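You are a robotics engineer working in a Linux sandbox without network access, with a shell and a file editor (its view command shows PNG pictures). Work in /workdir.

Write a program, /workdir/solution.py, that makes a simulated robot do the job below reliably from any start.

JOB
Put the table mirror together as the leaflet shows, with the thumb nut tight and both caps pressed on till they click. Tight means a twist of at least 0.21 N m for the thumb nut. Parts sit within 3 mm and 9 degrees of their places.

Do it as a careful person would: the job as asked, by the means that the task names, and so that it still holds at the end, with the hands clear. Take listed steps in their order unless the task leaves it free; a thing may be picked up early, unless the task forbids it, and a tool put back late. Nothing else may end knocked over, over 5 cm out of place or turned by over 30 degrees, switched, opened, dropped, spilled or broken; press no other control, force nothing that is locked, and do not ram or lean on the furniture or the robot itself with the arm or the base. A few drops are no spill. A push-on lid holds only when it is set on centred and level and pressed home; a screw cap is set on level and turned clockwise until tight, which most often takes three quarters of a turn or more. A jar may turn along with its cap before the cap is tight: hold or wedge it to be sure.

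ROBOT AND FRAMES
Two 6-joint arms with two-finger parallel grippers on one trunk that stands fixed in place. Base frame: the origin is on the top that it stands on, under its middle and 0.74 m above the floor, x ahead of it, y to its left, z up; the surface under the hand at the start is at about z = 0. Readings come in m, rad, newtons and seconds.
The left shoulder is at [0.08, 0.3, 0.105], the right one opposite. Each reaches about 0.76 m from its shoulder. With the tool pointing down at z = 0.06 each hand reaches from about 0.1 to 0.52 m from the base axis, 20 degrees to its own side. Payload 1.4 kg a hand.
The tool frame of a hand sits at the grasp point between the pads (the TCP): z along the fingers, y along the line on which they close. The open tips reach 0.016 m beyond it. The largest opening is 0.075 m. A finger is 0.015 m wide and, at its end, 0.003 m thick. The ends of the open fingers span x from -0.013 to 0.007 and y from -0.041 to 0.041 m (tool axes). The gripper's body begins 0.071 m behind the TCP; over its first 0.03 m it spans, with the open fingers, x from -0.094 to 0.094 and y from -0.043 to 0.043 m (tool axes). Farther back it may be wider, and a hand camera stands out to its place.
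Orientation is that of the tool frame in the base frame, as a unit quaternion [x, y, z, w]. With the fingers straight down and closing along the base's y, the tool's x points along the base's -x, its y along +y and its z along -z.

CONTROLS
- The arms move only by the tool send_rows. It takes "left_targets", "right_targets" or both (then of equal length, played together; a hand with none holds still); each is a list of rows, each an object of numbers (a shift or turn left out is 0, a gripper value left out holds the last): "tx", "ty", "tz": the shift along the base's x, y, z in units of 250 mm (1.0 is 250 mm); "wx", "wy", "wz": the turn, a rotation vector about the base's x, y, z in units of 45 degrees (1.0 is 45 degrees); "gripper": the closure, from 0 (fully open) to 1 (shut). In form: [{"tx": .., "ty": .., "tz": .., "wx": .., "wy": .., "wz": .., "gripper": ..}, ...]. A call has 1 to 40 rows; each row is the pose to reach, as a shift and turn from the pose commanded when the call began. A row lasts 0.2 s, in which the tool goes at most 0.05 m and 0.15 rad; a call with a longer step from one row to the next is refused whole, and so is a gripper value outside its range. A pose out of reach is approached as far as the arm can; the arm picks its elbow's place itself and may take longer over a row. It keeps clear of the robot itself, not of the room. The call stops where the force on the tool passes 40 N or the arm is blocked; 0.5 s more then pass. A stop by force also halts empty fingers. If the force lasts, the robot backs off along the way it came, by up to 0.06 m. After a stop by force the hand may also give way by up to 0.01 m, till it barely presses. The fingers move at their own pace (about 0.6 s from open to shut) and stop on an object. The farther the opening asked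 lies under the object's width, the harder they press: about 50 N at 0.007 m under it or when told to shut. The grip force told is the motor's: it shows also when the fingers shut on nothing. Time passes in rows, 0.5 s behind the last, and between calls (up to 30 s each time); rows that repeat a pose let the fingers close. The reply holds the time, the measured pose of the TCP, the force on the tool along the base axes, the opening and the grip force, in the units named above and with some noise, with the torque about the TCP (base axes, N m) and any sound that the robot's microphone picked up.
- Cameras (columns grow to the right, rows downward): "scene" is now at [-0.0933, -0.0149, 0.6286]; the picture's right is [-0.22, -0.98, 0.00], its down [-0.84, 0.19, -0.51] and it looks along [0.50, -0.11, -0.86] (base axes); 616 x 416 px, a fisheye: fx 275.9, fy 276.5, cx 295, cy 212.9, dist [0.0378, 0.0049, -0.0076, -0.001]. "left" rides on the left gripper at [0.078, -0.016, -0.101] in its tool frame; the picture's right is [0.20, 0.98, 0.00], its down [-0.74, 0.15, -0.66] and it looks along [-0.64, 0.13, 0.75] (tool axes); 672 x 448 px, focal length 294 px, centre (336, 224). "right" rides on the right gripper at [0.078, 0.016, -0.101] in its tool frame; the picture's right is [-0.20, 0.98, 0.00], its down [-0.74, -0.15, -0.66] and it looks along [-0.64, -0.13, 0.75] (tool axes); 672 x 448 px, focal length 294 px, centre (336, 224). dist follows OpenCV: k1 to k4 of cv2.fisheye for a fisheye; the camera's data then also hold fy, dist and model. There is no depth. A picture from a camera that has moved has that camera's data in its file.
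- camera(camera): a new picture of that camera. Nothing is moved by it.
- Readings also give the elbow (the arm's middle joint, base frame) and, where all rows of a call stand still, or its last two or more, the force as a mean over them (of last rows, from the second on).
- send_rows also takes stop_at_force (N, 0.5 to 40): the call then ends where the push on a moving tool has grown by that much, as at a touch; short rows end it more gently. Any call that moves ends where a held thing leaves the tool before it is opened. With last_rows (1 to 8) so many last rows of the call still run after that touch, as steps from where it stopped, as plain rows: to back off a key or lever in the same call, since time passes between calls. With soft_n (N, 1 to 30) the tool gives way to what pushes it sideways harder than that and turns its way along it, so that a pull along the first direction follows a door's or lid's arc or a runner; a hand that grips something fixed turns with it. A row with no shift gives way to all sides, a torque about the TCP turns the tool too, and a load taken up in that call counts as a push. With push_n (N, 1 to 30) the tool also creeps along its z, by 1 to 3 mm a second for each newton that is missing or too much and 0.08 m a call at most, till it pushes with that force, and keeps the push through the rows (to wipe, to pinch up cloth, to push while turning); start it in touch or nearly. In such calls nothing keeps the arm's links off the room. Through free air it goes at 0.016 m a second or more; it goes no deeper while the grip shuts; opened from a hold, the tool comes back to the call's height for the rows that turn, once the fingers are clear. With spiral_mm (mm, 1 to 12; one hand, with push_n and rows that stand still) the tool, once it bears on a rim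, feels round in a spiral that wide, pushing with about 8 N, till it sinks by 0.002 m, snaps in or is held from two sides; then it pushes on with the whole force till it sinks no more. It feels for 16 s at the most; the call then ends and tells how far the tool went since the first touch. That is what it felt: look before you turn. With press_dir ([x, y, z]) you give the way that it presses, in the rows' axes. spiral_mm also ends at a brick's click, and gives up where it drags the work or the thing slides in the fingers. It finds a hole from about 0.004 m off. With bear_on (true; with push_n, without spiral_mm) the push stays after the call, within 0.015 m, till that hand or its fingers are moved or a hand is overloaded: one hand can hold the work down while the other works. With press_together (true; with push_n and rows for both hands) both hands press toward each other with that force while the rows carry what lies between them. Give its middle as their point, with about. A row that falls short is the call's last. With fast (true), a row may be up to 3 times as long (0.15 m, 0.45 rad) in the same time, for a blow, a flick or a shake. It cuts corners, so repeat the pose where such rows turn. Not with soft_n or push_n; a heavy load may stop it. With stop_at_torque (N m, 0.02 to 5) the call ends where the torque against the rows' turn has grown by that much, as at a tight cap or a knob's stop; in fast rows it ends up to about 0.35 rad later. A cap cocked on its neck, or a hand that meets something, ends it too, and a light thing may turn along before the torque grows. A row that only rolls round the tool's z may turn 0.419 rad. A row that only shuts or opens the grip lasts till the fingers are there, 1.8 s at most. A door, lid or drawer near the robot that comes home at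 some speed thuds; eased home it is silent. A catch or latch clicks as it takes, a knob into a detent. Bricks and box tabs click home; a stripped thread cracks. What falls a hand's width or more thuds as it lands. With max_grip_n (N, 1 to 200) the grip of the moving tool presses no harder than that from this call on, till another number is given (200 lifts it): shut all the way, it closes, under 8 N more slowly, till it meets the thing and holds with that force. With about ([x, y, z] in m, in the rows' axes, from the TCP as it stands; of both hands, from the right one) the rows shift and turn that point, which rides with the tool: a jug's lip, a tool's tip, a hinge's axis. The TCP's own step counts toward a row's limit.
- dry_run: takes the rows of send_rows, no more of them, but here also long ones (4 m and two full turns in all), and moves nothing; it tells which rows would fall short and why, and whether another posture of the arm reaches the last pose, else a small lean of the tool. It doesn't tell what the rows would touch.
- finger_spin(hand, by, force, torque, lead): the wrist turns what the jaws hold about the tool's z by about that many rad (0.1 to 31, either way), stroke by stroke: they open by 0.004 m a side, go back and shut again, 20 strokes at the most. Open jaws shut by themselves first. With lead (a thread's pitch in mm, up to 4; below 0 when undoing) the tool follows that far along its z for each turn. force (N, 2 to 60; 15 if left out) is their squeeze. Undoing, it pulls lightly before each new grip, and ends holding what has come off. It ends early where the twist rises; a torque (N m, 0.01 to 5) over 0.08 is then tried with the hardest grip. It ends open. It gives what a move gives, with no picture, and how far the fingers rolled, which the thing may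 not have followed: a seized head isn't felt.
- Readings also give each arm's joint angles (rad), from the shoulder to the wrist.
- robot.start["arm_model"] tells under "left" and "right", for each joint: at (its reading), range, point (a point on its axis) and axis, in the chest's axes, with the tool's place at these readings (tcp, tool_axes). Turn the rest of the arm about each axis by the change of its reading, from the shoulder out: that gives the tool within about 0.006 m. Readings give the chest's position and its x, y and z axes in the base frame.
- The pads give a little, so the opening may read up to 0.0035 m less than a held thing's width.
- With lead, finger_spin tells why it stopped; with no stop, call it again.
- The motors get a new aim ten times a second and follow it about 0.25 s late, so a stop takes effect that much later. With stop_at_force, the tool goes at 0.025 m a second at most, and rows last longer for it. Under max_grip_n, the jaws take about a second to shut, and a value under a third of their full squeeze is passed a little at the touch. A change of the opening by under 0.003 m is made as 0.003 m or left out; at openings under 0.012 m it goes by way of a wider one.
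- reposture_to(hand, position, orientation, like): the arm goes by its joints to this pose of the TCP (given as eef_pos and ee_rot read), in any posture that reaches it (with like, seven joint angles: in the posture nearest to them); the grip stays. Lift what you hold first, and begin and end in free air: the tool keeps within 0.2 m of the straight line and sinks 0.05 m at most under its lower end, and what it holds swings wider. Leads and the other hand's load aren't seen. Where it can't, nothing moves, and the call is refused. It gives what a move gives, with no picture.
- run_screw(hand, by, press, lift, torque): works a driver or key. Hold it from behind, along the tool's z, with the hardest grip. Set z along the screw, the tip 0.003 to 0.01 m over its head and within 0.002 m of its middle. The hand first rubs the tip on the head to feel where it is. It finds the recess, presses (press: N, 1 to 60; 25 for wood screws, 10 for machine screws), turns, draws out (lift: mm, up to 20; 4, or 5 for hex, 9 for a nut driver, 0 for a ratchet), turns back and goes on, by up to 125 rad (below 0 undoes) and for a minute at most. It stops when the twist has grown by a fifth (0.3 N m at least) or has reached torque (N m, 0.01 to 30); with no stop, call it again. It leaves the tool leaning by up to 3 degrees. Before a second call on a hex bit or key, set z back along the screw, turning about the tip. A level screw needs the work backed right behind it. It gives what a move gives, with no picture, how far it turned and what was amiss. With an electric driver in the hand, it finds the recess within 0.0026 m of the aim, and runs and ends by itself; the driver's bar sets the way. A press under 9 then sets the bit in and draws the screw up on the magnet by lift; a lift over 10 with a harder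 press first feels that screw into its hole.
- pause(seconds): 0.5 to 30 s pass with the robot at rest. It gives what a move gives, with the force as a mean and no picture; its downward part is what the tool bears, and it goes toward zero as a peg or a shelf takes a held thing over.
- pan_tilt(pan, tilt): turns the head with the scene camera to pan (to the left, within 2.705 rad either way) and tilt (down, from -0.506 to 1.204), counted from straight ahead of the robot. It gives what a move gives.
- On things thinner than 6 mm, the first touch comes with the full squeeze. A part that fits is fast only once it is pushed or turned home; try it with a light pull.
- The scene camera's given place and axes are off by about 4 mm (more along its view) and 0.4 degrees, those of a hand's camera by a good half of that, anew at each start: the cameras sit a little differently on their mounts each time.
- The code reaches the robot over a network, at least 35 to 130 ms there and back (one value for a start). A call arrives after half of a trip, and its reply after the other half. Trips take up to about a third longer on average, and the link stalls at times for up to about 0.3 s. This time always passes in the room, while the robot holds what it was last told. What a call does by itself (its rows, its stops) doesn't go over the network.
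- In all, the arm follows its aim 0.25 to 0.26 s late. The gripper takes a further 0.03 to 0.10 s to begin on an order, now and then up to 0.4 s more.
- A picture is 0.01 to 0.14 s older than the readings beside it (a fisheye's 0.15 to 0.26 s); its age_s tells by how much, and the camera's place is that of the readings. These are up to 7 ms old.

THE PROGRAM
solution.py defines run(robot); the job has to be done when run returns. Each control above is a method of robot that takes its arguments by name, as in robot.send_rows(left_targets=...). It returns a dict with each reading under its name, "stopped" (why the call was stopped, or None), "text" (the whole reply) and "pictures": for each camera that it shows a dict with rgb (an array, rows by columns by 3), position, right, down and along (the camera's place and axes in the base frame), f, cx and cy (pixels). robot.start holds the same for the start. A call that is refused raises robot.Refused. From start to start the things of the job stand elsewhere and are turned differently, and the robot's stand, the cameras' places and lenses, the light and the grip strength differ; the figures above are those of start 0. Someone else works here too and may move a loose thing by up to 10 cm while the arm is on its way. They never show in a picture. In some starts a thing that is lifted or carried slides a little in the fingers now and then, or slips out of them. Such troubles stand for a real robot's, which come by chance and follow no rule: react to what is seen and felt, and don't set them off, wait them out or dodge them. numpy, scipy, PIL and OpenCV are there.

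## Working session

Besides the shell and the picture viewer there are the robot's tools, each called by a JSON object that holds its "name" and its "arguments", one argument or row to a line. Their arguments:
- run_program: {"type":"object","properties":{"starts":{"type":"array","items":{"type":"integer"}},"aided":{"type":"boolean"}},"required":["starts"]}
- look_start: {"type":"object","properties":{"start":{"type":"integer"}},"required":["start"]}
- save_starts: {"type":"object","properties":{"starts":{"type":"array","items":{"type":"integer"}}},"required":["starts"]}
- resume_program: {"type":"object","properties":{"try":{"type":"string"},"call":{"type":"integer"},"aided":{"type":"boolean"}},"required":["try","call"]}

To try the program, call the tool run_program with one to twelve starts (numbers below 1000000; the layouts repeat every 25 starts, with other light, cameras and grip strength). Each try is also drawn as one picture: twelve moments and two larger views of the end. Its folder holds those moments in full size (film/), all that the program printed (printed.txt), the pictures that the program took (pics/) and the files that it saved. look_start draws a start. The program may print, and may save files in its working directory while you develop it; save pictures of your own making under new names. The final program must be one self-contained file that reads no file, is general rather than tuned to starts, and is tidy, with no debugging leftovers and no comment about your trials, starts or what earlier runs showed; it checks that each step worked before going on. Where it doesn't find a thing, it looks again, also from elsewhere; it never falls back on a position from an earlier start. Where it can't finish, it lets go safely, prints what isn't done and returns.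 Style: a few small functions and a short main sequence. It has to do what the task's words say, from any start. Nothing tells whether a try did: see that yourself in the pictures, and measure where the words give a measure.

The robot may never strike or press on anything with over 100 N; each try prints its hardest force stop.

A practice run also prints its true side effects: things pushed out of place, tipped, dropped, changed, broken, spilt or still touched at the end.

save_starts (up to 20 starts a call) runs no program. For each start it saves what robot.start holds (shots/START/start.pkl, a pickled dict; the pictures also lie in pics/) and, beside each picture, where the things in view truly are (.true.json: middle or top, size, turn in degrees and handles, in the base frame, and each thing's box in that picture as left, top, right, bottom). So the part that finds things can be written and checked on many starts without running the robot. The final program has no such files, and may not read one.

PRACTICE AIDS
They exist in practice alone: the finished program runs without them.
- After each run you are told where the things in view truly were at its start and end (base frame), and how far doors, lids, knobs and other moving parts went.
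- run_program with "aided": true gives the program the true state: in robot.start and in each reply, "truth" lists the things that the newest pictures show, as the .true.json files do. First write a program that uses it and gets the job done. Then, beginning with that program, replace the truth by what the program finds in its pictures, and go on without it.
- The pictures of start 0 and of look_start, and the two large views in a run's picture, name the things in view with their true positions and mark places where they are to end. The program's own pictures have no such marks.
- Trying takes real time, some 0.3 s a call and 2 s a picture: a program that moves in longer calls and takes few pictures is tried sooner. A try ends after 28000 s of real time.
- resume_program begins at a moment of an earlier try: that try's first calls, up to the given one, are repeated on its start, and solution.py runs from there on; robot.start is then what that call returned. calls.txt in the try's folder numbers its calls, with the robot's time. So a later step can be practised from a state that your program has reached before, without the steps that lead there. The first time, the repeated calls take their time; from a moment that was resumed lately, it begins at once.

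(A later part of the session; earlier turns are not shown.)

```bash
cd /workdir && wc -l src/* && cat src/a_frames.py src/b_shapes.py src/c_arm.py src/d_belief.py
```

```text
    89 src/a_frames.py
   230 src/b_shapes.py
    80 src/c_arm.py
    90 src/d_belief.py
   236 src/e_vision.py
    78 src/f_hand.py
   322 src/g_world.py
   300 src/h_plan.py
   250 src/i_search.py
   366 src/j_skills.py
    79 src/k_main.py
  2120 total
"""Puts the table mirror together as its leaflet shows.

The parts are found by colour and then measured by fitting their edges to the pictures. One Kalman
filter holds the parts' poses together with the errors of the arms and cameras, so that a held part
can be steered onto its seat. Lengths are in metres, except where a shape or table says millimetres.
"""
import collections
import functools
import itertools
import re

import cv2
import numpy as np
from scipy.spatial import ConvexHull
from scipy.spatial.distance import cdist
from scipy.spatial.transform import Rotation

MM, DEG = 1e-3, np.pi / 180
X, Y, Z = np.eye(3)
SIDES = ("left", "right")
inv, norm = np.linalg.inv, np.linalg.norm


class Trouble(Exception):
    """A step did not work out."""


# ---------------------------------------------------------------- frames

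def frame(shift=(0, 0, 0), turn=(0, 0, 0)):
    """4 x 4 pose(s) from shift(s) and rotation vector(s)."""
    shift, turn = np.broadcast_arrays(np.asarray(shift, float), np.asarray(turn, float))
    pose = np.zeros(shift.shape[:-1] + (4, 4))
    pose[..., :3, :3] = Rotation.from_rotvec(turn.reshape(-1, 3).copy()).as_matrix().reshape(shift.shape + (3,))
    pose[..., :3, 3], pose[..., 3, 3] = shift, 1
    return pose


def spin(angle, axis=Z):
    return frame(turn=np.multiply.outer(angle, axis))


def from_axes(origin, axes):
    return frame(origin, Rotation.from_matrix(np.transpose(axes)).as_rotvec())


def camera_pose(picture):
    return from_axes(picture["position"], [picture["right"], picture["down"], picture["along"]])


def unframe(pose):
    """Shift and rotation vector of a pose, as six numbers."""
    return np.r_[pose[:3, 3], Rotation.from_matrix(pose[:3, :3]).as_rotvec()]


def carry(pose, points):
    """Points moved by a pose, or by each of a stack of poses."""
    return points @ np.swapaxes(pose[..., :3, :3], -1, -2) + pose[..., None, :3, 3]


def level(pose):
    """The room's axes at a pose's origin, as seen from that pose."""
    return inv(pose) @ frame(pose[:3, 3])


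def line(start, end, pace):
    """Poses from just after the start to the end, at most this far apart."""
    step = unframe(inv(start) @ end)
    shares = np.linspace(0, 1, 2 + int(max(norm(step[:3]) / pace, norm(step[3:]) / 0.13)))[1:, None]
    return start @ frame(shares * step[:3], shares * step[3:])


def adjoint(pose):
    """Turns a small motion given in the pose's own frame into one in the outer frame."""
    turn = pose[:3, :3]
    return np.block([[turn, np.cross(pose[:3, 3], turn.T).T], [np.zeros((3, 3)), turn]])


def covariance(sigma, along):
    """The covariance of a small motion whose standard deviations refer to the axes of a pose."""
    effect = adjoint(along) * sigma
    return effect @ effect.T


def spread(shift_mm, turn_deg):
    """Six standard deviations from one or three for the shift and one or three for the turn."""
    return np.r_[np.ones(3) * shift_mm * MM, np.ones(3) * turn_deg * DEG]


# ---------------------------------------------------------------- shapes (millimetres)

def square(a, b, z, x=0, y=0):
    return np.array([[x + a, y + b, z], [x - a, y + b, z], [x - a, y - b, z], [x + a, y - b, z]], float)


def ring(a, z, corners=12, b=None):
    angle = np.arange(corners) * 2 * np.pi / corners
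    return np.c_[a * np.cos(angle), (b or a) * np.sin(angle), np.full(corners, z)]


def skin(corners, spacing):
    """Points about this far apart all over the convex hull of the corners."""
    points = []
    for a, b, c in corners[ConvexHull(corners).simplices]:
        steps = np.linspace(0, 1, int(max(norm(b - a), norm(c - a), norm(c - b)) / spacing) + 2)
        s, t = np.meshgrid(steps, steps)
        points.append((a + s[..., None] * (b - a) + t[..., None] * (c - a))[s + t < 1.001])
    points = np.vstack([corners] + points)
    return points[np.unique(np.round(points / spacing), axis=0, return_index=True)[1]]


class Shape:
    """Edges to look for in pictures, and convex solids that hide things and stand in the way."""

    def __init__(self, colour=None, symmetry=2):
        self.colour, self.symmetry = colour, symmetry
        self.edges, self.faces = np.zeros((0, 2, 3)), np.zeros((0, 2, 3))
        self.painted, self.stress = np.zeros(0, bool), np.zeros(0)
        self.solids, self.points, self.paint = [], np.zeros((0, 3)), np.zeros((0, 3))

    def hull(self):
        corners = self.paint[ConvexHull(self.paint.round(4), qhull_options="QJ").vertices]
        return corners[::len(corners) // 60 + 1]

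    @property
    def radius(self):
        return norm(self.paint[:, :2], axis=1).max()

    @property
    def height(self):
        return np.ptp(self.points[:, 2])

    @property
    def grain(self):
        """How finely the thing's place is searched."""
        return max(4 * MM, self.radius / 12)

    def lines(self, starts, ends, faces=0, painted=True):
        """Edges; one with the normals of two faces shows only where it is the outline."""
        edges = np.stack([starts, ends], 1) * MM
        self.edges = np.r_[self.edges, edges]
        self.faces = np.r_[self.faces, np.zeros_like(edges) + faces]
        self.painted, self.stress = np.r_[self.painted, [painted] * len(edges)], np.r_[self.stress, [0] * len(edges)]
        return self

    def stressed(self, corners, stress):
        """A loop that counts so much toward telling the thing, though it is not its outline."""
        self.loop(corners).stress[-len(corners):] = stress
        return self

    def loop(self, corners, faces=0, painted=True):
        return self.lines(corners, np.roll(corners, -1, 0), faces, painted)

    def solid(self, corners, painted=True):
        corners = np.reshape(corners, (-1, 3)) * MM
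        planes = np.unique(ConvexHull(corners).equations.round(6), axis=0)
        self.solids.append((planes, corners))
        points = skin(corners, 3 * MM)
        self.points = np.r_[self.points, points]
        self.paint = np.r_[self.paint, points] if painted else self.paint
        return self

    def loft(self, loops, rounded=False, rims=None, solid=True, painted=True):
        """A body through a stack of loops; of a rounded one, only the listed rims are sharp."""
        loops = np.array(loops, float)
        sides = np.cross(np.roll(loops[:-1], -1, 1) - loops[:-1], loops[1:] - loops[:-1])
        lid = np.cross(loops[0], np.roll(loops[0], -1, 0)).sum(0) + 0 * sides[:1]
        normals = np.r_[-lid, sides, lid]
        for k, loop in enumerate(loops):
            self.loop(loop, 0 if rims is None or k in rims else np.stack(normals[k:k + 2], 1), painted)
            if k:
                self.lines(loops[k - 1], loop, np.stack([np.roll(normals[k], 1, 0), normals[k]], 1) * rounded, painted)
        return self.solid(loops, painted) if solid else self

    def box(self, a, b, bottom, top, x=0, y=0, painted=True):
        return self.loft([square(a, b, bottom, x, y), square(a, b, top, x, y)], painted=painted)


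def foot_shape():
    profile = (0.985, 0), (1, 7.2), (0.985, 9.2), (0.6, 13.8), (0.1, 15.7)
    shape = Shape("orange").loft([ring(71.3 * k, z, 48, 55 * k) for k, z in profile], True, [0])
    shape.loft([ring(5, 15.7, 16), ring(5, 64.5, 16)], True, painted=False)
    shape.box(3.6, 3.6, 64.5, 74.5, painted=False)
    return shape.loft([ring(2.9, 74.5), ring(2.9, 86), ring(1.9, 87)], True, [], painted=False)


def crossbar_shape():
    shape = Shape("orange").box(68.5, 11.5, 0, 9.5).loop(square(3.8, 3.8, 9.5))
    for x in (-80, 80):
        shape.box(11.5, 11.5, 0, 31.5, x).loop(square(8.6, 8.6, 31.5, x))
    return shape


def nut_shape():
    """The nut's sides mirror the table, so it is told by its ends and its hole."""
    shape = Shape("grey", 12).loft([ring(15, 3), ring(15, 15)], True).loft([ring(8, 0), ring(8, 3)], True, painted=False)
    shape.stress[12:24] = 1
    shape.paint = shape.paint[abs(shape.paint[:, 2] - 9 * MM) > 4.5 * MM]
    return shape.stressed(ring(3, 15), 6).stressed(ring(3, 0), 6)


def fork(shape, x, length, width, bottom, floor, top):
    """Adds an upright with a bevelled slot along x."""
    prong = np.array([(width, bottom), (width, top), (4.8, top), (3.3, top - 1.5), (3.3, floor)])
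    ends = x - length, x + length
    shape.loft([np.c_[np.full(10, end), np.r_[prong, prong[::-1] * [-1, 1]]] for end in ends], solid=False)
    for sign in (-1, 1):
        shape.solid([np.c_[np.full(5, end), prong * [sign, 1]] for end in ends])
    return shape.solid([square(length, width, z, x) for z in (bottom, floor)])


def mirror_shape():
    def circle(radius, y):
        return ring(radius, y, 48)[:, [0, 2, 1]]
    shape = Shape("orange")
    shape.loft([circle(66.3, -6.3), circle(67.3, -5.3), circle(67.3, 5.3), circle(66.3, 6.3)], True, [])
    shape.paint = shape.paint[norm(shape.paint[:, ::2], axis=1) > 61 * MM]
    tab = np.array([(3, 4), (2, 5), (-2, 5), (-3, 4), (-3, -4), (-2, -5), (2, -5), (3, -4)])
    for sign in (-1, 1):
        shape.loop(circle(60, 6.3 * sign)).loft([np.c_[np.full(8, x * sign), tab] for x in (71, 87)], painted=False)
        shape.solid([ring(6, x * sign)[:, ::-1] for x in (66, 70)], painted=False)
    return shape


def holder_shape():
    shape = Shape("wood").box(60, 22, 0, 7)
    for x in (-33, 33):
        shape.box(13.5, 13.5, 7, 25.5, x)
    return shape


def rack_shape():
    shape = Shape("wood").box(100, 22, 0, 7)
    for x in (-80, 80):
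        fork(shape, x, 6, 8.7, 7, 75, 86)
    return shape


def leaflet_shape():
    front = np.array([[210.4, -96.3, 4.9], [210.4, 54.3, 265.2], [-210.4, 54.3, 265.2], [-210.4, -96.3, 4.9]])
    shape = Shape("paper", 1).loop(front).solid(np.r_[front, square(210.4, 96, 0)])
    shape.paint = shape.paint[shape.paint @ [0, -0.866, 0.5] > 83 * MM]
    return shape


SHAPES = {
    "foot": foot_shape(),
    "column": Shape("cream", 12).loft([ring(13.2, 0), ring(13.2, 50)], True).loop(ring(5.5, 50)),
    "crossbar": crossbar_shape(),
    "nut": nut_shape(),
    "post": fork(Shape("cream"), 0, 8, 8, 0, 80, 102),
    "mirror": mirror_shape(),
    "cap": Shape("orange", 4).loft([square(11.4, 11.4, 0), square(11.4, 11.4, 13.5), square(8.35, 8.35, 18)])
    .loop(square(8.5, 8.5, 0)),
    "holder": holder_shape(),
    "rack": rack_shape(),
    "leaflet": leaflet_shape(),
}

# Sections of a finger from its tip to its root: z, x of its two edges, y of its two faces.
FINGER = np.array([(14.7, -3, 6.7, 0, 2.2), (8, -11.4, 7, 0, 3.3), (-10, -24.4, 7, 0.5, 6.5), (-22, -33, 7, 1.5, 10.9),
                   (-50, -64, 7, 3, 22.6), (-71, -94, 10, 3, 27), (-88, -94, 10, 3, 27)])
FINGER_LOOPS = np.array([[(a, s, z), (b, s, z), (b, t, z), (a, t, z)] for z, a, b, s, t in FINGER])
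OPEN = 74.9 * MM


def finger_shape():
    """One finger with its pad in the plane y = 0."""
    shape = Shape()
    for k in range(len(FINGER) - 1):
        shape.solid(FINGER_LOOPS[k:k + 2])
    return shape


def open_hand_shape():
    """The outline of the open fingers, which tells where the hand's camera truly sits."""
    shape = Shape()
    for line in ([(7, 22.6, -50), (7, 10.9, -22), (7, 6.5, -10), (7, 3.1, 9)],
                 [(6.7, 2.2, 14), (6.7, 0.2, 14)], [(4, 0, 14.7), (-3, 0, 14.7)],
                 [(-11.4, 0, 8), (-24.4, 0, -10), (-38.5, 0, -30)]):
        for sign in (-1, 1):
            corners = (np.array(line) + Y * OPEN / MM / 2) * [1, sign, 1]
            shape.lines(corners[:-1], corners[1:])
    return shape


SHAPES.update(finger=finger_shape(), hand=open_hand_shape(),
              palm=Shape().box(55, 43, -101, -69, -39),
              stand=Shape().box(37, 105, 0, 12, 57, 297).box(37, 105, 0, 12, 57, -297)
              .solid([ring(58, 0), ring(58, 35), ring(45, 70)]))


def kind(name):
    return name.split()[0]


def shape_of(name):
    return SHAPES[kind(name)]


def turns(name):
    """The turns about its upright axis that leave a thing looking the same."""
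    return spin(np.arange(shape_of(name).symmetry) * 2 * np.pi / shape_of(name).symmetry)


def resting(name, tip=0, yaw=0):
    """Pose of a thing that touches the table round the origin, tipped by so many degrees toward a direction."""
    turn = spin(tip * DEG, spin(yaw * DEG)[:3, 1])
    points = carry(turn, shape_of(name).points)
    return frame(-np.r_[(points.min(0) + points.max(0))[:2] / 2, points[:, 2].min()]) @ turn


def turned_like(pose, model, name):
    """The pose, turned as nearly like the model as the thing's symmetry allows."""
    poses = pose @ turns(name)
    return poses[np.argmax(poses[:, :3, 0] @ model[:3, 0])]


# ---------------------------------------------------------------- arm

class Linkage:
    """Forward and inverse kinematics of one arm, for single postures or stacks of them."""

    SQUARE = np.array([0, 0, 1, 1, 1, 0]) * np.pi / 2  # upper arm upright, tool straight down

    def __init__(self, start, side):
        model = start["arm_model"][side]
        self.used = [j for j, axis in enumerate(model["axis"]) if any(axis)]
        self.zero, self.limits, pivots, axes = (
            np.array(model[key], float)[self.used] for key in ("at", "range", "point", "axis"))
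        self.pivots, self.axes = pivots + start["chest position"], axes / norm(axes, axis=1)[:, None]
        self.start_tool = from_axes(np.add(model["tcp"], start["chest position"]), model["tool_axes"])
        links = self.links(self.SQUARE)
        self.pivots = carry(links, self.pivots[:, None])[:, 0]
        self.pivots[:, 1] = self.pivots[0, 1]
        self.pivots[4:] = self.pivots[5, 0], self.pivots[0, 1], self.pivots[4, 2]
        self.axes = np.round(links[:, :3, :3] @ self.axes[..., None])[..., 0]
        self.tool = frame((links[5] @ self.start_tool)[:3, 3], np.pi * Y)
        self.zero, self.drag = self.SQUARE, np.ones(6)
        self.limits[2, 0] = 0.35  # a little short of the stretched elbow

    def links(self, q):
        """How each link has moved from where it is in the square posture."""
        links = frame(turn=self.axes * (q - self.zero)[..., None])
        links[..., :3, 3] = self.pivots - (links[..., :3, :3] @ self.pivots[..., None])[..., 0]
        for j in range(1, 6):
            links[..., j, :, :] = links[..., j - 1, :, :] @ links[..., j, :, :]
        return links

    def forward(self, q):
        return self.links(q)[..., 5, :, :] @ self.tool

    def inverse(self, tool):
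        """Joint angles for tool pose(s); beyond reach they lie outside the joints' ranges."""
        moved = tool @ inv(self.tool)
        wrist = carry(moved, self.pivots[5:])[..., 0, :] - self.pivots[0]
        heading = np.arctan2(wrist[..., 1], wrist[..., 0])
        m = spin(-heading) @ moved
        pitch = np.arctan2(m[..., 0, 2], m[..., 2, 2])
        in_plane = (self.pivots - self.pivots[0]) @ [1j, 0, 1]
        upper, fore, drop = np.diff(in_plane[1:5])
        span = wrist[..., 2] + 1j * norm(wrist[..., :2], axis=-1) - drop * np.exp(1j * pitch) - in_plane[1]
        cosine = (abs(span) ** 2 - abs(upper) ** 2 - abs(fore) ** 2) / (2 * abs(upper * fore))
        elbow = np.arccos(np.clip(cosine, -1, 1)) - np.angle(fore / upper)
        shoulder = np.angle(span / (upper + fore * np.exp(1j * elbow)))
        angles = np.stack([heading, shoulder, elbow, pitch - shoulder - elbow,
                           np.arcsin(np.clip(-m[..., 1, 2], -1, 1)), np.arctan2(m[..., 1, 0], m[..., 1, 1])], -1)
        return self.zero + angles * self.axes.sum(1)

    def leeway(self, q):
        return np.minimum(q - self.limits[:, 0], self.limits[:, 1] - q).min(-1)

    def jacobian(self, q):
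        """Motion of the tool, in its own frame, for a turn of each joint."""
        links = inv(self.forward(q)) @ self.links(q)
        axes = (links[:, :3, :3] @ self.axes[..., None])[..., 0]
        return np.c_[np.cross(carry(links, self.pivots[:, None])[:, 0], axes), axes].T

    def gravity(self, q):
        """Torque of the arm's own weight about each joint."""
        links, p = self.links(q), self.pivots
        centres = np.array([p[0], (p[1] + p[2]) / 2, (p[2] + p[3]) / 2, p[3], p[4], p[5] - [0.009, 0, 0.076]])
        weights = 9.81 * np.array([0, 1.5, 1, 0.45, 0.4, 0.7])[:, None]
        centres, pivots = (carry(links, x[:, None])[..., 0, :] for x in (centres, p))
        arms = np.flip(np.cumsum(np.flip(weights * centres, -2), -2), -2) - np.cumsum(weights[::-1], 0)[::-1] * pivots
        return ((links[..., :3, :3] @ self.axes[..., None])[..., 0] * np.cross(arms, -Z)).sum(-1)

    def give(self, q, force):
        """How far beyond a posture the joints must aim for the pads to push down with this force."""
        push = self.forward(q)[2, :3] * -force
        return self.jacobian(q).T @ np.r_[push, np.cross(Z * 8 * MM, push)] / [80, 80, 80, 10, 10, 10]

    def friction(self, q):
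        """How far each joint trails its aim."""
        load = np.array([0, 2, 1.5, 8, 0, 0]) * abs(self.gravity(q))
        return self.drag * (np.array([5, 5, 6, 9, 10, 10]) + load) * 1e-3


# ---------------------------------------------------------------- what is where

class Belief:
    """Kalman filter over a tree of frames and the joints' error terms, six numbers each."""

    def __init__(self):
        self.value, self.parent, self.rows, self.arms = {}, {}, {}, {}
        self.cov = np.zeros((0, 0))

    def define(self, name, value, sigma, parent=None):
        """Enters a frame or term anew, with nothing known of it but this."""
        if name not in self.rows:
            self.rows[name] = slice(len(self.cov), len(self.cov) + 6)
            self.cov = np.pad(self.cov, (0, 6))
        self.value[name], self.parent[name] = value, parent
        self.cov[self.rows[name]] = self.cov[:, self.rows[name]] = 0
        self.loosen(name, sigma)

    def saved(self):
        return dict(self.value), self.cov.copy()

    def loosen(self, name, sigma, along=np.eye(4)):
        """Allows for an unseen motion of a frame, about and along the axes of a pose within it."""
        self.cov[self.rows[name], self.rows[name]] += covariance(sigma, along)

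    def fade(self, name, kept, sigma, home=np.eye(4)):
        """Lets a frame drift toward a new random pose within its play."""
        self.value[name] = home @ frame(*np.split(unframe(inv(home) @ self.value[name]) * kept, 2))
        self.cov[self.rows[name]] *= kept
        self.cov[:, self.rows[name]] *= kept
        self.loosen(name, sigma * np.sqrt(1 - kept ** 2))

    def locate(self, name):
        """Pose of a frame in the room, and how it depends on the filter's state."""
        if name is None:
            return np.eye(4), np.zeros((6, len(self.cov)))
        pose, jacobian = self.locate(self.parent[name])
        if name in self.arms:
            arm = self.arms[name]
            q = arm.q + arm.bend(arm.q)
            tool = arm.forward(q)
            pose, jacobian, joints = pose @ tool, adjoint(inv(tool)) @ jacobian, arm.jacobian(q)
            for term, factor in arm.terms(arm.q):
                jacobian[:, self.rows[term]] += joints * factor
        jacobian = adjoint(inv(self.value[name])) @ jacobian
        jacobian[:, self.rows[name]] += np.eye(6)
        return pose @ self.value[name], jacobian

    def pose(self, name):
        return self.locate(name)[0]

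    def relate(self, origin, name):
        """Pose of one frame as seen from another, and how it depends on the state."""
        (a, by_a), (b, by_b) = self.locate(origin), self.locate(name)
        return inv(a) @ b, by_b - adjoint(inv(b) @ a) @ by_a

    def doubt(self, origin, name):
        jacobian = self.relate(origin, name)[1]
        return jacobian @ self.cov @ jacobian.T + 1e-12 * np.eye(6)

    def settle(self, origin, name, pose, information):
        """Takes in a measurement, given the most likely relative pose that follows from it."""
        gain = self.cov @ self.relate(origin, name)[1].T
        doubt = self.doubt(origin, name)
        for _ in range(3):
            change = gain @ np.linalg.solve(doubt, unframe(inv(self.relate(origin, name)[0]) @ pose))
            for key, rows in self.rows.items():
                value, step = self.value[key], change[rows]
                self.value[key] = value + step if value.ndim == 1 else value @ frame(step[:3], step[3:])
        self.cov -= gain @ np.linalg.solve(np.eye(6) + information @ doubt, information) @ gain.T
        self.cov = (self.cov + self.cov.T) / 2

    def insist(self, origin, name, pose, sigma, along=np.eye(4)):
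        """Takes in that one frame has this pose as seen from another."""
        now, doubt, noise = self.relate(origin, name)[0], self.doubt(origin, name), covariance(sigma, along)
        step = doubt @ np.linalg.solve(doubt + noise, unframe(inv(now) @ pose))
        self.settle(origin, name, now @ frame(step[:3], step[3:]), inv(noise))

    def lineage(self, name):
        """A frame and all those that it rides on."""
        return [] if name is None else [name] + self.lineage(self.parent[name])

    def attach(self, name, parent):
        """From now on the frame rides with another parent."""
        pose, jacobian = self.relate(parent, name)
        change = np.eye(len(self.cov))
        change[self.rows[name]] = jacobian
        self.value[name], self.parent[name], self.cov = pose, parent, change @ self.cov @ change.T
```

```bash
cd /workdir && cat src/e_vision.py src/f_hand.py src/g_world.py
```

```text
# ---------------------------------------------------------------- pictures

# Warmth is log(red / blue) less that of the table: none of a class, full from, full up to, none again.
WARMTH = {"orange": (0.4, 0.8, 9, 10), "wood": (0.3, 0.6, 1.1, 1.5), "cream": (0.06, 0.2, 0.5, 0.7),
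          "paper": (0.19, 0.28, 1.5, 2), "grey": (0.02, 0.1, 0.3, 0.45), "metal": (-0.2, -0.1, 0.25, 0.4),
          "table": (-0.25, -0.15, 0.08, 0.18)}
DARK = 45  # no edge can be asked for where the picture is darker than this
COMPASS = ring(1, 0)[:, :2]
BALL = np.vstack([ring(np.cos(angle), np.sin(angle)) for angle in np.linspace(-1.2, 1.2, 5)])
# Of the points on a thing's rim: the share that lies on an edge, and their count. Evidence counts all its edges.
Fit = collections.namedtuple("Fit", "pose information share count evidence")


def blocked(solids, pose, points, margin):
    """Which of the camera's sight lines to these points pass through one of the solids."""
    back = inv(pose)
    eye, points, hit = back[:3, 3], carry(back, points), np.zeros(len(points), bool)
    rays = (points - eye) / norm(points - eye, axis=1)[:, None]
    for planes, corners in solids:
        middle = corners.mean(0)
        near = ~hit & (norm(np.cross(rays, middle - eye), axis=1) < norm(corners - middle, axis=1).max() + 2 * MM)
        if near.any():
            a = planes[:, :3] @ eye + planes[:, 3] - margin
            b = points[near] @ planes[:, :3].T + planes[:, 3] - margin
            crossing = a / np.where(a == b, 1e-12, a - b)
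            enter = np.where((a > 0) & (b <= 0), crossing, 0).max(1)
            leave = np.where((a <= 0) & (b > 0), crossing, 1).min(1)
            hit[near] = (enter < leave) & ~((a > 0) & (b > 0)).any(1)
    return hit


def read(image, pixels):
    """The image's values at these places."""
    flat = pixels.reshape(-1, 2).astype(np.float32)
    grid = np.pad(flat, ((0, 1024 - len(flat) % 1024), (0, 0))).reshape(-1, 1024, 2)
    values = cv2.remap(image, grid, None, cv2.INTER_LINEAR, borderMode=cv2.BORDER_REPLICATE)
    return values.reshape((-1,) + image.shape[2:])[:len(flat)].reshape(pixels.shape[:-1] + image.shape[2:])


class View:
    """One picture. Points and poses are given in its camera's frame."""

    def __init__(self, camera, picture):
        self.camera, self.dist = camera, picture.get("dist")
        self.rgb = picture["rgb"].astype(np.float32)
        self.focal = np.array([picture["f"], picture.get("fy", picture["f"])])
        self.centre = np.array([picture["cx"], picture["cy"]]) - 0.5
        self.smooth = cv2.GaussianBlur(self.rgb, (0, 0), 0.7)
        self.warmth = np.log((self.smooth[..., 0] + 4) / (self.smooth[..., 2] + 4))
        self.things, self.balls, self.slopes, self.colours, self.fits = {}, np.zeros((0, 4)), {}, {}, {}

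    def grain(self):
        """How much the colour changes from pixel to pixel where there is no edge."""
        return np.median(norm(self.slope(np.mgrid[9:600:9, 9:400:9].T, X[:2], 0.6)[0], axis=-1))

    def project(self, points):
        radius = norm(points[..., :2], axis=-1, keepdims=True) + 1e-9
        angle = np.minimum(np.arctan2(radius, points[..., 2:]), 1.45)
        bent = np.tan(angle) if self.dist is None else angle * np.polyval([*self.dist[::-1], 1], angle ** 2)
        return points[..., :2] / radius * bent * self.focal + self.centre

    def inside(self, pixels):
        return ((pixels > 3) & (pixels < np.array(self.rgb.shape[1::-1]) - 4)).all(-1)

    def likeness(self, colour):
        if colour not in self.colours:
            self.colours[colour] = np.interp(self.warmth, WARMTH[colour], [0, 1, 1, 0]).astype(np.float32)
        return self.colours[colour]

    def slope(self, pixels, normals, blur):
        """The colour's change across and along edges with these normals."""
        if blur not in self.slopes:
            image = cv2.GaussianBlur(self.rgb, (0, 0), blur)
            self.slopes[blur] = [cv2.Sobel(image, cv2.CV_32F, k, 1 - k) / 8 for k in (1, 0)]
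        gx, gy = (read(image, pixels) for image in self.slopes[blur])
        nx, ny = normals[..., :1], normals[..., 1:]
        return gx * nx + gy * ny, gx * ny - gy * nx

    def visible(self, points, name=None, pose=None):
        """Which points show, with the named thing at this pose and all else where it is believed."""
        shows = self.inside(self.project(points)) & (points[:, 2] > 0.03)
        length = norm(points, axis=1)[:, None]
        along = np.clip(points / length @ self.balls[:, :3].T, 0, length)
        shows &= (norm(self.balls[:, :3], axis=1) ** 2 - along * (2 * points / length @ self.balls[:, :3].T - along)
                  > self.balls[:, 3] ** 2).all(1)
        for other, place in self.things.items():
            if other != name and shows.any():
                shows[shows] = ~blocked(shape_of(other).solids, place, points[shows], 0.3 * MM)
        if name is not None and shows.any():
            shows[shows] = ~blocked(shape_of(name).solids, pose, points[shows], -0.2 * MM)
        return shows

    def presence(self, name, pose=None):
        """How much of what should show of a thing has its colour; 1 if hardly any of it should show."""
        shape, pose = shape_of(name), self.things[name] if pose is None else pose
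        points = carry(pose, shape.paint[::len(shape.paint) // 300 + 1])
        points = points[self.visible(points, name, pose)]
        return read(self.likeness(shape.colour), self.project(points)).mean() if len(points) > 15 else 1

    def cover(self):
        """Where the robot and the known things fill the picture."""
        cover = np.pad(np.zeros_like(self.warmth)[1:-1, 1:-1], 1, constant_values=1)
        hulls = [carry(pose, corners) for name, pose in self.things.items() for _, corners in shape_of(name).solids]
        hulls = [(hull[::len(hull) // 12 + 1, None] + hull).reshape(-1, 3) / 2 if len(hull) < 20 else hull for hull in hulls]
        for points in hulls + [ball[:3] + ball[3] * BALL for ball in self.balls]:
            if points[:, 2].max() > 0.02:
                cv2.fillConvexPoly(cover, cv2.convexHull(np.int32(self.project(points[points[:, 2] > 0.02]).round())), 1)
        return cover

    def rater(self, name):
        """Gives a function that tells how much the picture looks like a thing at a pose, shifted in many ways."""
        shape, cover = shape_of(name), self.cover()
        like = self.likeness({"grey": "metal"}.get(shape.colour, shape.colour))
        inner = like * (1 - cover) + 0.3 * cover
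        outer = np.maximum(self.likeness("table"), 0.8 * (1 - like))
        paint = shape.paint[np.random.default_rng(0).integers(len(shape.paint), size=60)]

        def rate(pose, shifts):
            rating, live = np.zeros(len(shifts)), np.arange(len(shifts))
            for count in (3, 10, 60):
                pixels = self.project(shifts[live, None] + carry(pose, paint[:count]))
                filled = read(inner, pixels).mean(1)
                live, pixels, filled = (values[filled > 0.4] for values in (live, pixels, filled))
            colour = np.median(read(self.smooth, pixels), axis=1)[:, None, None]
            pixels = self.project(shifts[live, None] + carry(pose, shape.hull))
            gap = np.maximum(2.5, shape.grain * self.focal[0] / norm(shifts[live] + pose[:3, 3], axis=1))
            rim = np.take_along_axis(pixels, np.argmax(pixels @ COMPASS.T, 1)[..., None], 1) + COMPASS * gap[:, None, None]
            sides = np.roll(rim, -1, 1) - rim
            rim, length = rim[:, :, None] + sides[:, :, None] * [[0.15], [0.5], [0.85]], norm(sides, axis=-1)
            contrast = np.clip(abs(np.log((colour + 8) / (read(self.smooth, rim) + 8))).max(-1) / 0.12, 0, 1)
            apart = np.where(read(cover, rim) > 0.5, 0.6, read(outer, rim) * contrast).mean(-1)
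            rating[live] = filled * ((apart * length).sum(1) / length.sum(1)) ** 2
            return rating

        return rate

    def outline(self, name, pose):
        """Points on a thing's visible edges, their normals in the picture, which are its rim, and how much each tells."""
        shape = shape_of(name)
        facing = np.einsum("eij,ej->ei", shape.faces, inv(pose)[:3, 3] - shape.edges[:, 0])
        ends = self.project(carry(pose, shape.edges))
        length = np.minimum(norm(ends[:, 1] - ends[:, 0], axis=1), 400) * (facing.prod(1) <= 0)
        total = np.cumsum(length)
        marks = np.arange(0.5, total[-1], max(1.5, total[-1] / 1000))
        edge = np.searchsorted(total, marks)
        run = shape.edges[edge, 1] - shape.edges[edge, 0]
        points = shape.edges[edge, 1] - run * ((total[edge] - marks) / length[edge])[:, None]
        shows = np.flatnonzero(self.visible(carry(pose, points), name, pose))
        shows = shows[::len(shows) // 300 + 1]
        edge, run, points = edge[shows], run[shows], points[shows]
        seen = carry(pose, points)
        aside = np.cross(seen, run @ pose[:3, :3].T)
        aside *= (norm(seen, axis=1) / norm(aside, axis=1) / self.focal[0])[:, None]
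        left, right = (blocked(shape.solids, pose, 3 * (seen + k * aside), 0) for k in (-1, 1))
        ahead = self.project(carry(pose, points + 1e-3 * run)) - self.project(seen)
        normals = ahead[:, ::-1] * [1, -1] / norm(ahead, axis=1)[:, None]
        outward = np.sum(normals * (self.project(seen + aside) - self.project(seen)), 1) * (0.5 - right)
        rim = ~(left & right) & shape.painted[edge]
        for other, place in self.things.items():
            if other != name and shape.colour == shape_of(other).colour == "orange":
                rim &= ~blocked(shape_of(other).solids, place, 3 * seen, 0)
        return points, normals * np.where(outward < 0, -1, 1)[:, None], rim, rim + shape.stress[edge]

    def motion(self, points, pose):
        """Pixels of a thing's points, and how they move with a small motion of the thing."""
        pixels = self.project(carry(pose, points))
        nudged = self.project(carry(pose @ frame(np.eye(6, 3) * 1e-6, np.eye(6, 3, -3) * 1e-6), points))
        return pixels, np.moveaxis(nudged - pixels, 0, -1) * 1e6

    def align(self, group, pose, doubt):
        """Tries many poses, within the doubt, of a frame that carries a group of things.

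        Gives the one that suits the picture best, how many pixels were in doubt, and roughly what it tells.
        """
        marks = []
        for name, place in group.items():
            points, normals, rim, _ = (part[::len(part) // 80 + 1] for part in self.outline(name, place))
            marks.append((carry(inv(pose) @ place, points), normals, rim, np.full(len(rim), kind(name))))
        points, normals, rim, kinds = map(np.concatenate, zip(*marks))
        if rim.sum() < 8:
            return pose, 0, None
        motion, root, rng = self.motion(points, pose)[1], np.linalg.cholesky(doubt), np.random.default_rng(0)
        reach, best, share = np.median(norm(motion @ root, axis=(1, 2))), np.zeros((1, 6)), 1
        while reach * share > 1.5:
            blur, count = min(4, round(reach * share / 6 + 0.8)), int(np.clip(100 * reach * share, 500, 2000))
            tries = np.r_[best, best[rng.integers(len(best), size=count)] + 1.3 * share * rng.normal(size=(count, 6))]
            moved = self.project(carry(pose @ frame(*np.split(tries @ root.T, 2, 1)), points))
            across, along = (norm(part, axis=-1) for part in self.slope(moved, normals, blur))
            score = np.clip((across - along) * blur / 8, 0, 1)
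            for name in set(kinds[rim]) - {"hand"}:
                like, own = self.likeness(SHAPES[name].colour), rim & (kinds == name)
                inner, outer = (read(like, moved[:, own] + normals[own] * k * (blur + 1)) for k in (-1, 1))
                score[:, own] += inner - outer / 2
            best, share = tries[np.argsort(0.004 * (tries ** 2).sum(1) - score.mean(1))[:6]], share * 0.5
        rows = np.einsum("ni,nij->nj", normals, motion)
        return pose @ frame(*np.split(root @ best[0], 2)), reach, rows.T @ rows / len(rows) / 2 ** 2

    def nearest_edges(self, pixels, normals, reach):
        """Offsets to the likeliest edges along the normals, and how clear these are."""
        steps = np.arange(-reach - 0.5, reach + 0.51, 0.5)
        apart = pixels[:, None] - pixels
        beside = (norm(apart, axis=-1) < 5) & (abs((apart * normals).sum(-1)) < 0.8) & (normals @ normals.T > 0.85)
        across, along = (norm(np.tensordot(np.float32(beside / beside.sum(1)[:, None]), part, 1), axis=-1) for part in
                         self.slope(pixels[:, None] + steps[:, None] * normals[:, None], normals[:, None], 0.6))
        across = cv2.GaussianBlur(across, (3, 1), 0, borderType=cv2.BORDER_REPLICATE)
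        before, here, after = across[:, :-2], across[:, 1:-1], across[:, 2:]
        peak = (here > before) & (here >= after) & (here > 2.2 * self.grain) & (along[:, 1:-1] < 0.6 * here)
        best = np.arange(len(pixels)), np.argmax(peak * np.sqrt(here) * np.exp(-1.4 * (steps[1:-1] / reach) ** 2), 1)
        finer = 0.25 * (before - after) / np.minimum(before - 2 * here + after, -1e-6)
        return steps[1:-1][best[1]] + finer[best] * peak[best], (peak * np.minimum(here / 8, 1))[best]

    def fit(self, name, believed, doubt, start):
        """Fits a thing's edges to the picture, or gives None if hardly any of them should show."""
        pose, reach, _ = self.align({name: start}, start, doubt)
        drawn, (points, normals, rim, tells), first = pose, self.outline(name, pose), min(2 + reach / 2, 5)
        for reach in (first, first, 3, 2.5, 2, 2)[2 * (first < 3):]:
            if len(points) and abs(self.project(carry(pose, points)) - self.project(carry(drawn, points))).max() > 1.5:
                drawn, (points, normals, rim, tells) = pose, self.outline(name, pose)
            if np.count_nonzero(tells) < 12:
                return None
            pixels, motion = self.motion(points, pose)
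            offset, clear = self.nearest_edges(pixels, normals, reach)
            sigma = np.hypot(0.3, 0.15 * MM * self.focal[0] / norm(carry(pose, points.mean(0)[None])))
            weight = clear / (1 + (offset / (0.25 * reach)) ** 2) / sigma ** 2 / (1 + len(points) / 20)
            rows = np.c_[np.einsum("ni,nij->nj", normals, motion), rim, offset]
            sums = rows.T @ (rows * weight[:, None])
            sums -= np.outer(sums[6], sums[6]) / (sums[6, 6] + 0.25 ** -2)  # blur may swell or shrink the rim
            information, stiffness = sums[:6, :6], inv(doubt)
            step = np.linalg.solve(information + stiffness, sums[:6, 7] - stiffness @ unframe(inv(believed) @ pose))
            pose = pose @ frame(step[:3], step[3:])
        found = (clear > 0) * np.clip(2 - 1.6 * abs(offset - rows[:, :6] @ step), 0, 1)
        lit = (found > 0) | (np.max([read(self.smooth, pixels + k * normals) for k in (-2, 2)], (0, 2)) > DARK)
        return Fit(pose, information, found @ tells / (lit @ tells + 1e-9), sum(lit * tells > 0) + 1e-9, lit @ (found - 0.4))
< truncated lines 235-360 >
...ck([carry(self.belief.relate(arm.side, name)[0], shape_of(name).points[::12])
                                       for name in (arm.held, *self.riders(arm.held))])

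    def handle(self, name):
        """What a thing is taken by: the foot by the nut, once that is tight."""
        return "nut" if name == "foot" and "nut" in self.done else kind(name)

    def holder(self):
        return next((arm for arm in self.arms.values() if arm.held), None)

    def partner(self, arm):
        return self.arms[SIDES[arm.side == "left"]]

    def put(self, name, pose, sigma=ON_TABLE):
        """Enters a thing as resting on the table."""
        self.belief.define(name, pose, spread(0, 0))
        self.belief.loosen(name, sigma, level(pose))

    def mount(self, name, parent, pose):
        """Enters a thing as sitting on another, with some play."""
        self.plays[name] = IN_STAND if parent in FIXED else SEATED, pose
        self.belief.define(name, pose, self.plays[name][0], parent)

    def lose(self, name):
        self.put(name, self.belief.pose(name))
        self.missing.add(name)
        self.unsure.discard(name)
        if not any(name in self.belief.lineage(step)[1:] for step in self.done):
            self.done.discard(name)

    def unsettle(self, name, size):
        """Allows for a thing to have slid by about so many millimetres, in the ways that it can."""
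        belief, parent, upright = self.belief, self.belief.parent[name], level(self.belief.pose(name))
        if parent in self.arms:
            slide = min(1.5 * size, shape_of(name).height / MM / 3)
            belief.loosen(name, spread([0, 0, slide], [0, 0, 0.7 * size * (name == "foot")]), upright)
            belief.loosen(name, size * spread([0.07, 0.03, 0.07], [0.1, 0.5, 0.1]), inv(belief.value[name]) @ PADS)
        elif parent:
            belief.fade(name, 1 / (1 + size ** 2), *self.plays[name])
            belief.loosen(name, size * spread([0.1, 0.1, 0.4], 0.4) * (size > 5 and name not in self.done))
        else:
            belief.loosen(name, size * spread([1, 1, 0], [0, 0, 1.5]), upright)

    def jostle(self, size):
        """Allows for the foot to have been pushed, and for the posts on it to have shifted in their play."""
        for name in {"foot", "post 1", "post 2"} & self.done:
            self.unsettle(name, size)

    # ------------------------------------------------------------ seeing

    def view(self, camera, picture=None):
        """Makes a picture ready for measuring, with all that may hide a thing in it."""
        picture = picture or self.robot.camera(camera=camera)["pictures"][camera]
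        belief, view = self.belief, View(camera + " camera", picture)
        told = camera_pose(picture)
        if camera == "scene" and norm(unframe(inv(told) @ belief.value["head"])) > 2e-3:
            belief.define("head", told, spread(1, 0.15))
        self.arrange(view)
        if camera not in self.tints:
            table = np.mgrid[0.1:0.55:0.01, -0.35:0.35:0.01, 0:1].reshape(3, -1).T
            table = carry(inv(view.pose), table)
            self.tints[camera] = np.percentile(read(view.warmth, view.project(table[view.visible(table)])), 30)
        view.warmth -= self.tints[camera]
        return view

    def arrange(self, view, posture=None):
        """Tells a view where everything is; with a posture, as its own arm would see it from there."""
        own = self.arms.get(kind(view.camera))
        view.pose = self.belief.pose(view.camera) if posture is None else own.tool_at(posture) @ own.mount
        back = inv(view.pose)
        view.things = {name: back @ pose for name, pose in {**self.poses(), "stand": frame()}.items()}
        view.balls = np.c_[carry(back, MAST[:, :3]), MAST[:, 3]]
        for side, arm in self.arms.items():
            angles = posture if arm is own and posture is not None else arm.angles()
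            tool = view.things["palm " + side] = back @ arm.tool_at(angles)
            for k, flip in enumerate((np.eye(4), np.diag([1.0, -1, 1, 1]))):
                view.things[f"finger {side} {k}"] = tool @ flip @ frame(Y * arm.opening / 2)
            middles, radii = arm.balls(angles)
            view.balls = np.r_[view.balls, np.c_[carry(back, middles), radii][:14 if arm is own else None]]

    def recall(self, view, saved):
        self.belief.value, self.belief.cov = dict(saved[0]), saved[1].copy()
        self.arrange(view)

    def astray(self, camera):
        """About how far off a camera's sight lines may be, in radians."""
        return np.sqrt(np.diag(self.belief.doubt("scene camera", camera)) @ [16, 16, 4, 1, 1, 0.3])

    def regain(self, view, base, names):
        """Roughly lays the things that ride on a frame onto the picture, all as one."""
        believed, doubt = self.belief.relate(view.camera, base)[0], self.belief.doubt(view.camera, base)
        pose, _, information = view.align({name: view.things[name] for name in names}, believed, doubt)
        if information is not None:
            self.belief.settle(view.camera, base, pose, information)
            self.arrange(view)

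    def fit(self, view, name):
        """The best fit of a thing near where it is believed to be, or None if it is hardly in sight."""
        believed, doubt = self.belief.relate(view.camera, name)[0], self.belief.doubt(view.camera, name)
        swing = np.sqrt(doubt[5, 5])
        fits = [view.fit(name, believed, doubt, believed @ spin(k * swing))
                for k in ((0, -1, 1) if swing > 6 * DEG else (0,))]
        return max(filter(None, fits), key=lambda fit: fit.share, default=None)

    def seek(self, view, name, near):
        """Looks for a clearly better fit, as if the thing had slid by more and more. A new lean must gain more."""
        before, bases = self.belief.saved(), set(self.belief.lineage(name)[1:]) & {*LOOSE, *STORED}
        for size in (3, 9, 20):
            for other in bases | {name}:
                self.unsettle(other, size if other == name else min(size, 5))
            if size > 3 and self.riders(name) and self.belief.parent[name] is None:
                self.regain(view, name, [name, *self.riders(name)])
            fit = self.fit(view, name) or near
            gain = 0.08 + 10 * shape_of(name).height * norm((fit.pose - near.pose)[:3, 2])
            if (fit.share > max(near.share + gain, 0.62 + 3 / fit.count) and fit.count > 0.6 * near.count
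                    and (size == 3 or view.presence(name, fit.pose) > 0.45)):
                return fit
            self.recall(view, before)
        return near

    def measure(self, view, name, needed=False):
        """Fits one thing. Gives whether it was found, or None where too little of it should show."""
        fit = self.fit(view, name)
        if fit and fit.share < 0.78 and fit.count > (25 if needed else 70 if self.belief.parent[name] is None else np.inf):
            fit = self.seek(view, name, fit)
        view.fits[name] = fit
        if fit and fit.share > 0.62 + 3 / fit.count:
            self.belief.settle(view.camera, name, fit.pose, fit.information)
            self.arrange(view)
            return True
        return False if fit and fit.count > 25 else None

    def measure_all(self, view, needed=()):
        """Measures the things that are near enough, the most telling first. The fitted mirror swings too freely."""
        distance = {name: norm(view.things[name][:3, 3]) for name in self.poses("leaflet", *self.done & {"mirror"})}
        standing = [name for name in distance if self.belief.parent[name] not in self.arms]
        names = [name for name in distance if distance[name] < max(0.4, 1.6 * view.pose[2, 3])]
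        names.sort(key=lambda name: -len(shape_of(name).paint) / distance[name] ** 2)
        before, astray = self.belief.saved(), standing and self.astray(view.camera) > 0.025
        if astray:
            self.regain(view, "scene camera", standing)
        seen = {name: self.measure(view, name, name in needed) for name in names}
        if astray and not any(map(seen.get, standing)):
            self.recall(view, before)
            return {name: self.measure(view, name, True) for name in names if name in needed}
        return {name: self.measure(view, name) if astray and found is False else found for name, found in seen.items()}

    def look(self, arm, *needed):
        """Measures with a hand's camera, and makes sure that the needed things are still there."""
        view = self.view(arm.side)
        seen = self.measure_all(view, needed)
        for name in needed:
            loose = seen.get(name) is False and name not in FIXED and self.belief.parent[name] is None
            amiss = loose and (view.fits[name].share < 0.45 or view.presence(name) < 0.85)
            if not seen.get(name) and name != arm.held and (amiss or view.presence(name) < ABSENT):
                self.unsure |= set(self.belief.lineage(name)) & {name, "foot"}
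                raise Trouble(f"the {name} is not where it should be")

    # ------------------------------------------------------------ moving

    def take(self, reply):
        """Takes in the readings of a reply."""
        self.clicked |= bool(re.search(r"heard:.*(snap|click)", reply["text"]))
        for side, arm in self.arms.items():
            tool = arm.forward(np.array(reply[side + "_joint angles"])[arm.used])
            tool[:3, 3] = reply[side + "_eef_pos"]
            arm.moved(arm.inverse(tool))
            arm.opening = reply[side + "_grip_width"]
        return reply

    def command(self, arm, rows, **options):
        """Sends rows to one arm, and makes sure that it still has what it held."""
        reply = self.take(self.robot.send_rows(**{arm.side + "_targets": rows}, **options))
        if reply["stopped"] or "push_n" in options:
            arm.heading, arm.pressed = np.zeros(6), np.zeros(6)
        if arm.held and arm.opening < 0.4 * WIDTH[kind(arm.held)] * MM:
            name, arm.held = arm.held, None
            self.last_seen[name] = self.belief.pose(name)[:3, 3]
            self.lose(name)
            raise Trouble(f"the {name} has slipped out of the fingers")
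        if reply["stopped"] and not options or "would meet" in reply["text"]:
            arm.snags.append(arm.angles())
            raise Trouble(f"the {arm.side} arm was stopped")
        return reply

    def grip(self, arm, opening):
        self.command(arm, [{"gripper": closure(opening)}] * 3)

    def send(self, arm, aims, opening, options):
        """Sends rows through these poses, the first of which is the one now commanded."""
        poses = [aims[0]]
        for aim in aims[1:]:
            poses += list(line(poses[-1], aim, 0.045))
        poses += poses[-1:] * 2
        for first in range(0, len(poses) - 1, 40):
            origin, rows = poses[first], []
            for pose in poses[first + 1:first + 41]:
                row = np.r_[(pose - origin)[:3, 3] / 0.25, unframe(pose @ inv(origin))[3:] / (45 * DEG)]
                rows.append(dict(zip(("tx", "ty", "tz", "wx", "wy", "wz"), row.tolist())))
            if opening is not None:
                rows[0]["gripper"] = closure(opening)
            reply = self.command(arm, rows, **options)
            if reply["stopped"]:
                break
        return reply

    def follow(self, arm, path, opening=None, press=False, **options):
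        """Leads an arm through true joint angles, aiming ahead of each joint by its friction."""
        anchor = arm.angles() + arm.pressed
        path, headings = np.r_[[anchor], path], [arm.heading]
        for angles in path[1:]:
            turned = (abs(angles - anchor) > 5e-4) | ((angles - anchor) * headings[-1] > 0)
            headings.append(np.where(turned, np.sign(angles - anchor), headings[-1]))
            anchor = np.where(turned, angles, anchor)
        slack = self.belief.value[arm.side + " slack"]
        aims = path - arm.bend(path) + slack * (arm.slack - headings) + arm.friction(path) * headings
        reply = self.send(arm, arm.forward(np.clip(aims, *(arm.limits + [0.004, -0.004]).T)), opening, options)
        arm.slack = np.where(abs(np.diff(path, axis=0)).sum(0) > 0.02, headings[-1], arm.slack)
        if not reply["stopped"]:
            if not (press or arm.pressed.any()) and abs(path - path[0]).max() < 0.2:
                overshoot = (arm.angles() - path[-1]) * headings[-1] * (headings[-1] * arm.heading < 0)
                arm.drag *= 1 - np.clip(0.2 * overshoot / arm.friction(path[-1]), -0.2, 0.2)
            arm.heading, arm.pressed = headings[-1], (path[-1] - arm.angles()) * press
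        return reply

    def glide(self, arm, goal, pace=0.015, **options):
        """Moves the tool straight to a true pose."""
        path = arm.solve(line(arm.tool_at(arm.angles() + arm.pressed), goal, pace))
        if arm.room_to_move(path).min() < 0.01:
            raise Trouble(f"the {arm.side} arm is at the end of its reach")
        return self.follow(arm, path, **options)

    def rise(self, arm, height):
        """Lifts the tool straight up, or draws it back along itself where it can go no higher."""
        tool = self.belief.pose(arm.side)
        goals = frame(Z * height) @ tool, tool @ frame(-Z * height)
        self.glide(arm, goals[int(arm.room_to_move(arm.solve(goals[0])) < 0.02)])

    def back_off(self, arm):
        """Goes a little way back toward where the arm last stood free, or up if it stands there."""
        way = arm.refuge - arm.angles()
        if norm(way * REACH) < 0.01:
            return self.rise(arm, 0.02)
        self.follow(arm, [arm.angles() + way * min(1, 0.03 / norm(way * REACH))])

    def travel(self, arm, goal, opening=None):
        """Takes an arm round all obstacles to these joint angles."""
        room, widths = Room(self, self.poses(arm.held)), list({arm.opening, opening or arm.opening})
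        for margin in (14, 9, 5, 5, 5):
            stops = room.route(arm, goal, widths, self.load(arm), margin * MM)
            if stops:
                break
            if margin == 5:
                self.back_off(arm)
        else:
            raise Trouble(f"no free way for the {arm.side} arm")
        path = []
        for a, b in zip(stops, stops[1:]):
            path += list(np.linspace(a, b, int(norm((b - a) * REACH) / 0.03) + 2)[1:]) + [b]
        if arm.held:
            self.unsettle(arm.held, 3)
        self.follow(arm, path, opening)
        arm.refuge = goal

    def approach(self, arm, goal, opening=None):
        """The same, with the other arm out of the way."""
        self.park(self.partner(arm))
        self.travel(arm, goal, opening)

    def park(self, *arms):
        for arm in arms or self.arms.values():
            if norm(arm.angles() - PARK) > 0.1:
                if not arm.held and arm.opening < 0.032:
                    self.grip(arm, arm.opening + 0.02)
                self.travel(arm, PARK, None if arm.held else OPEN)
```

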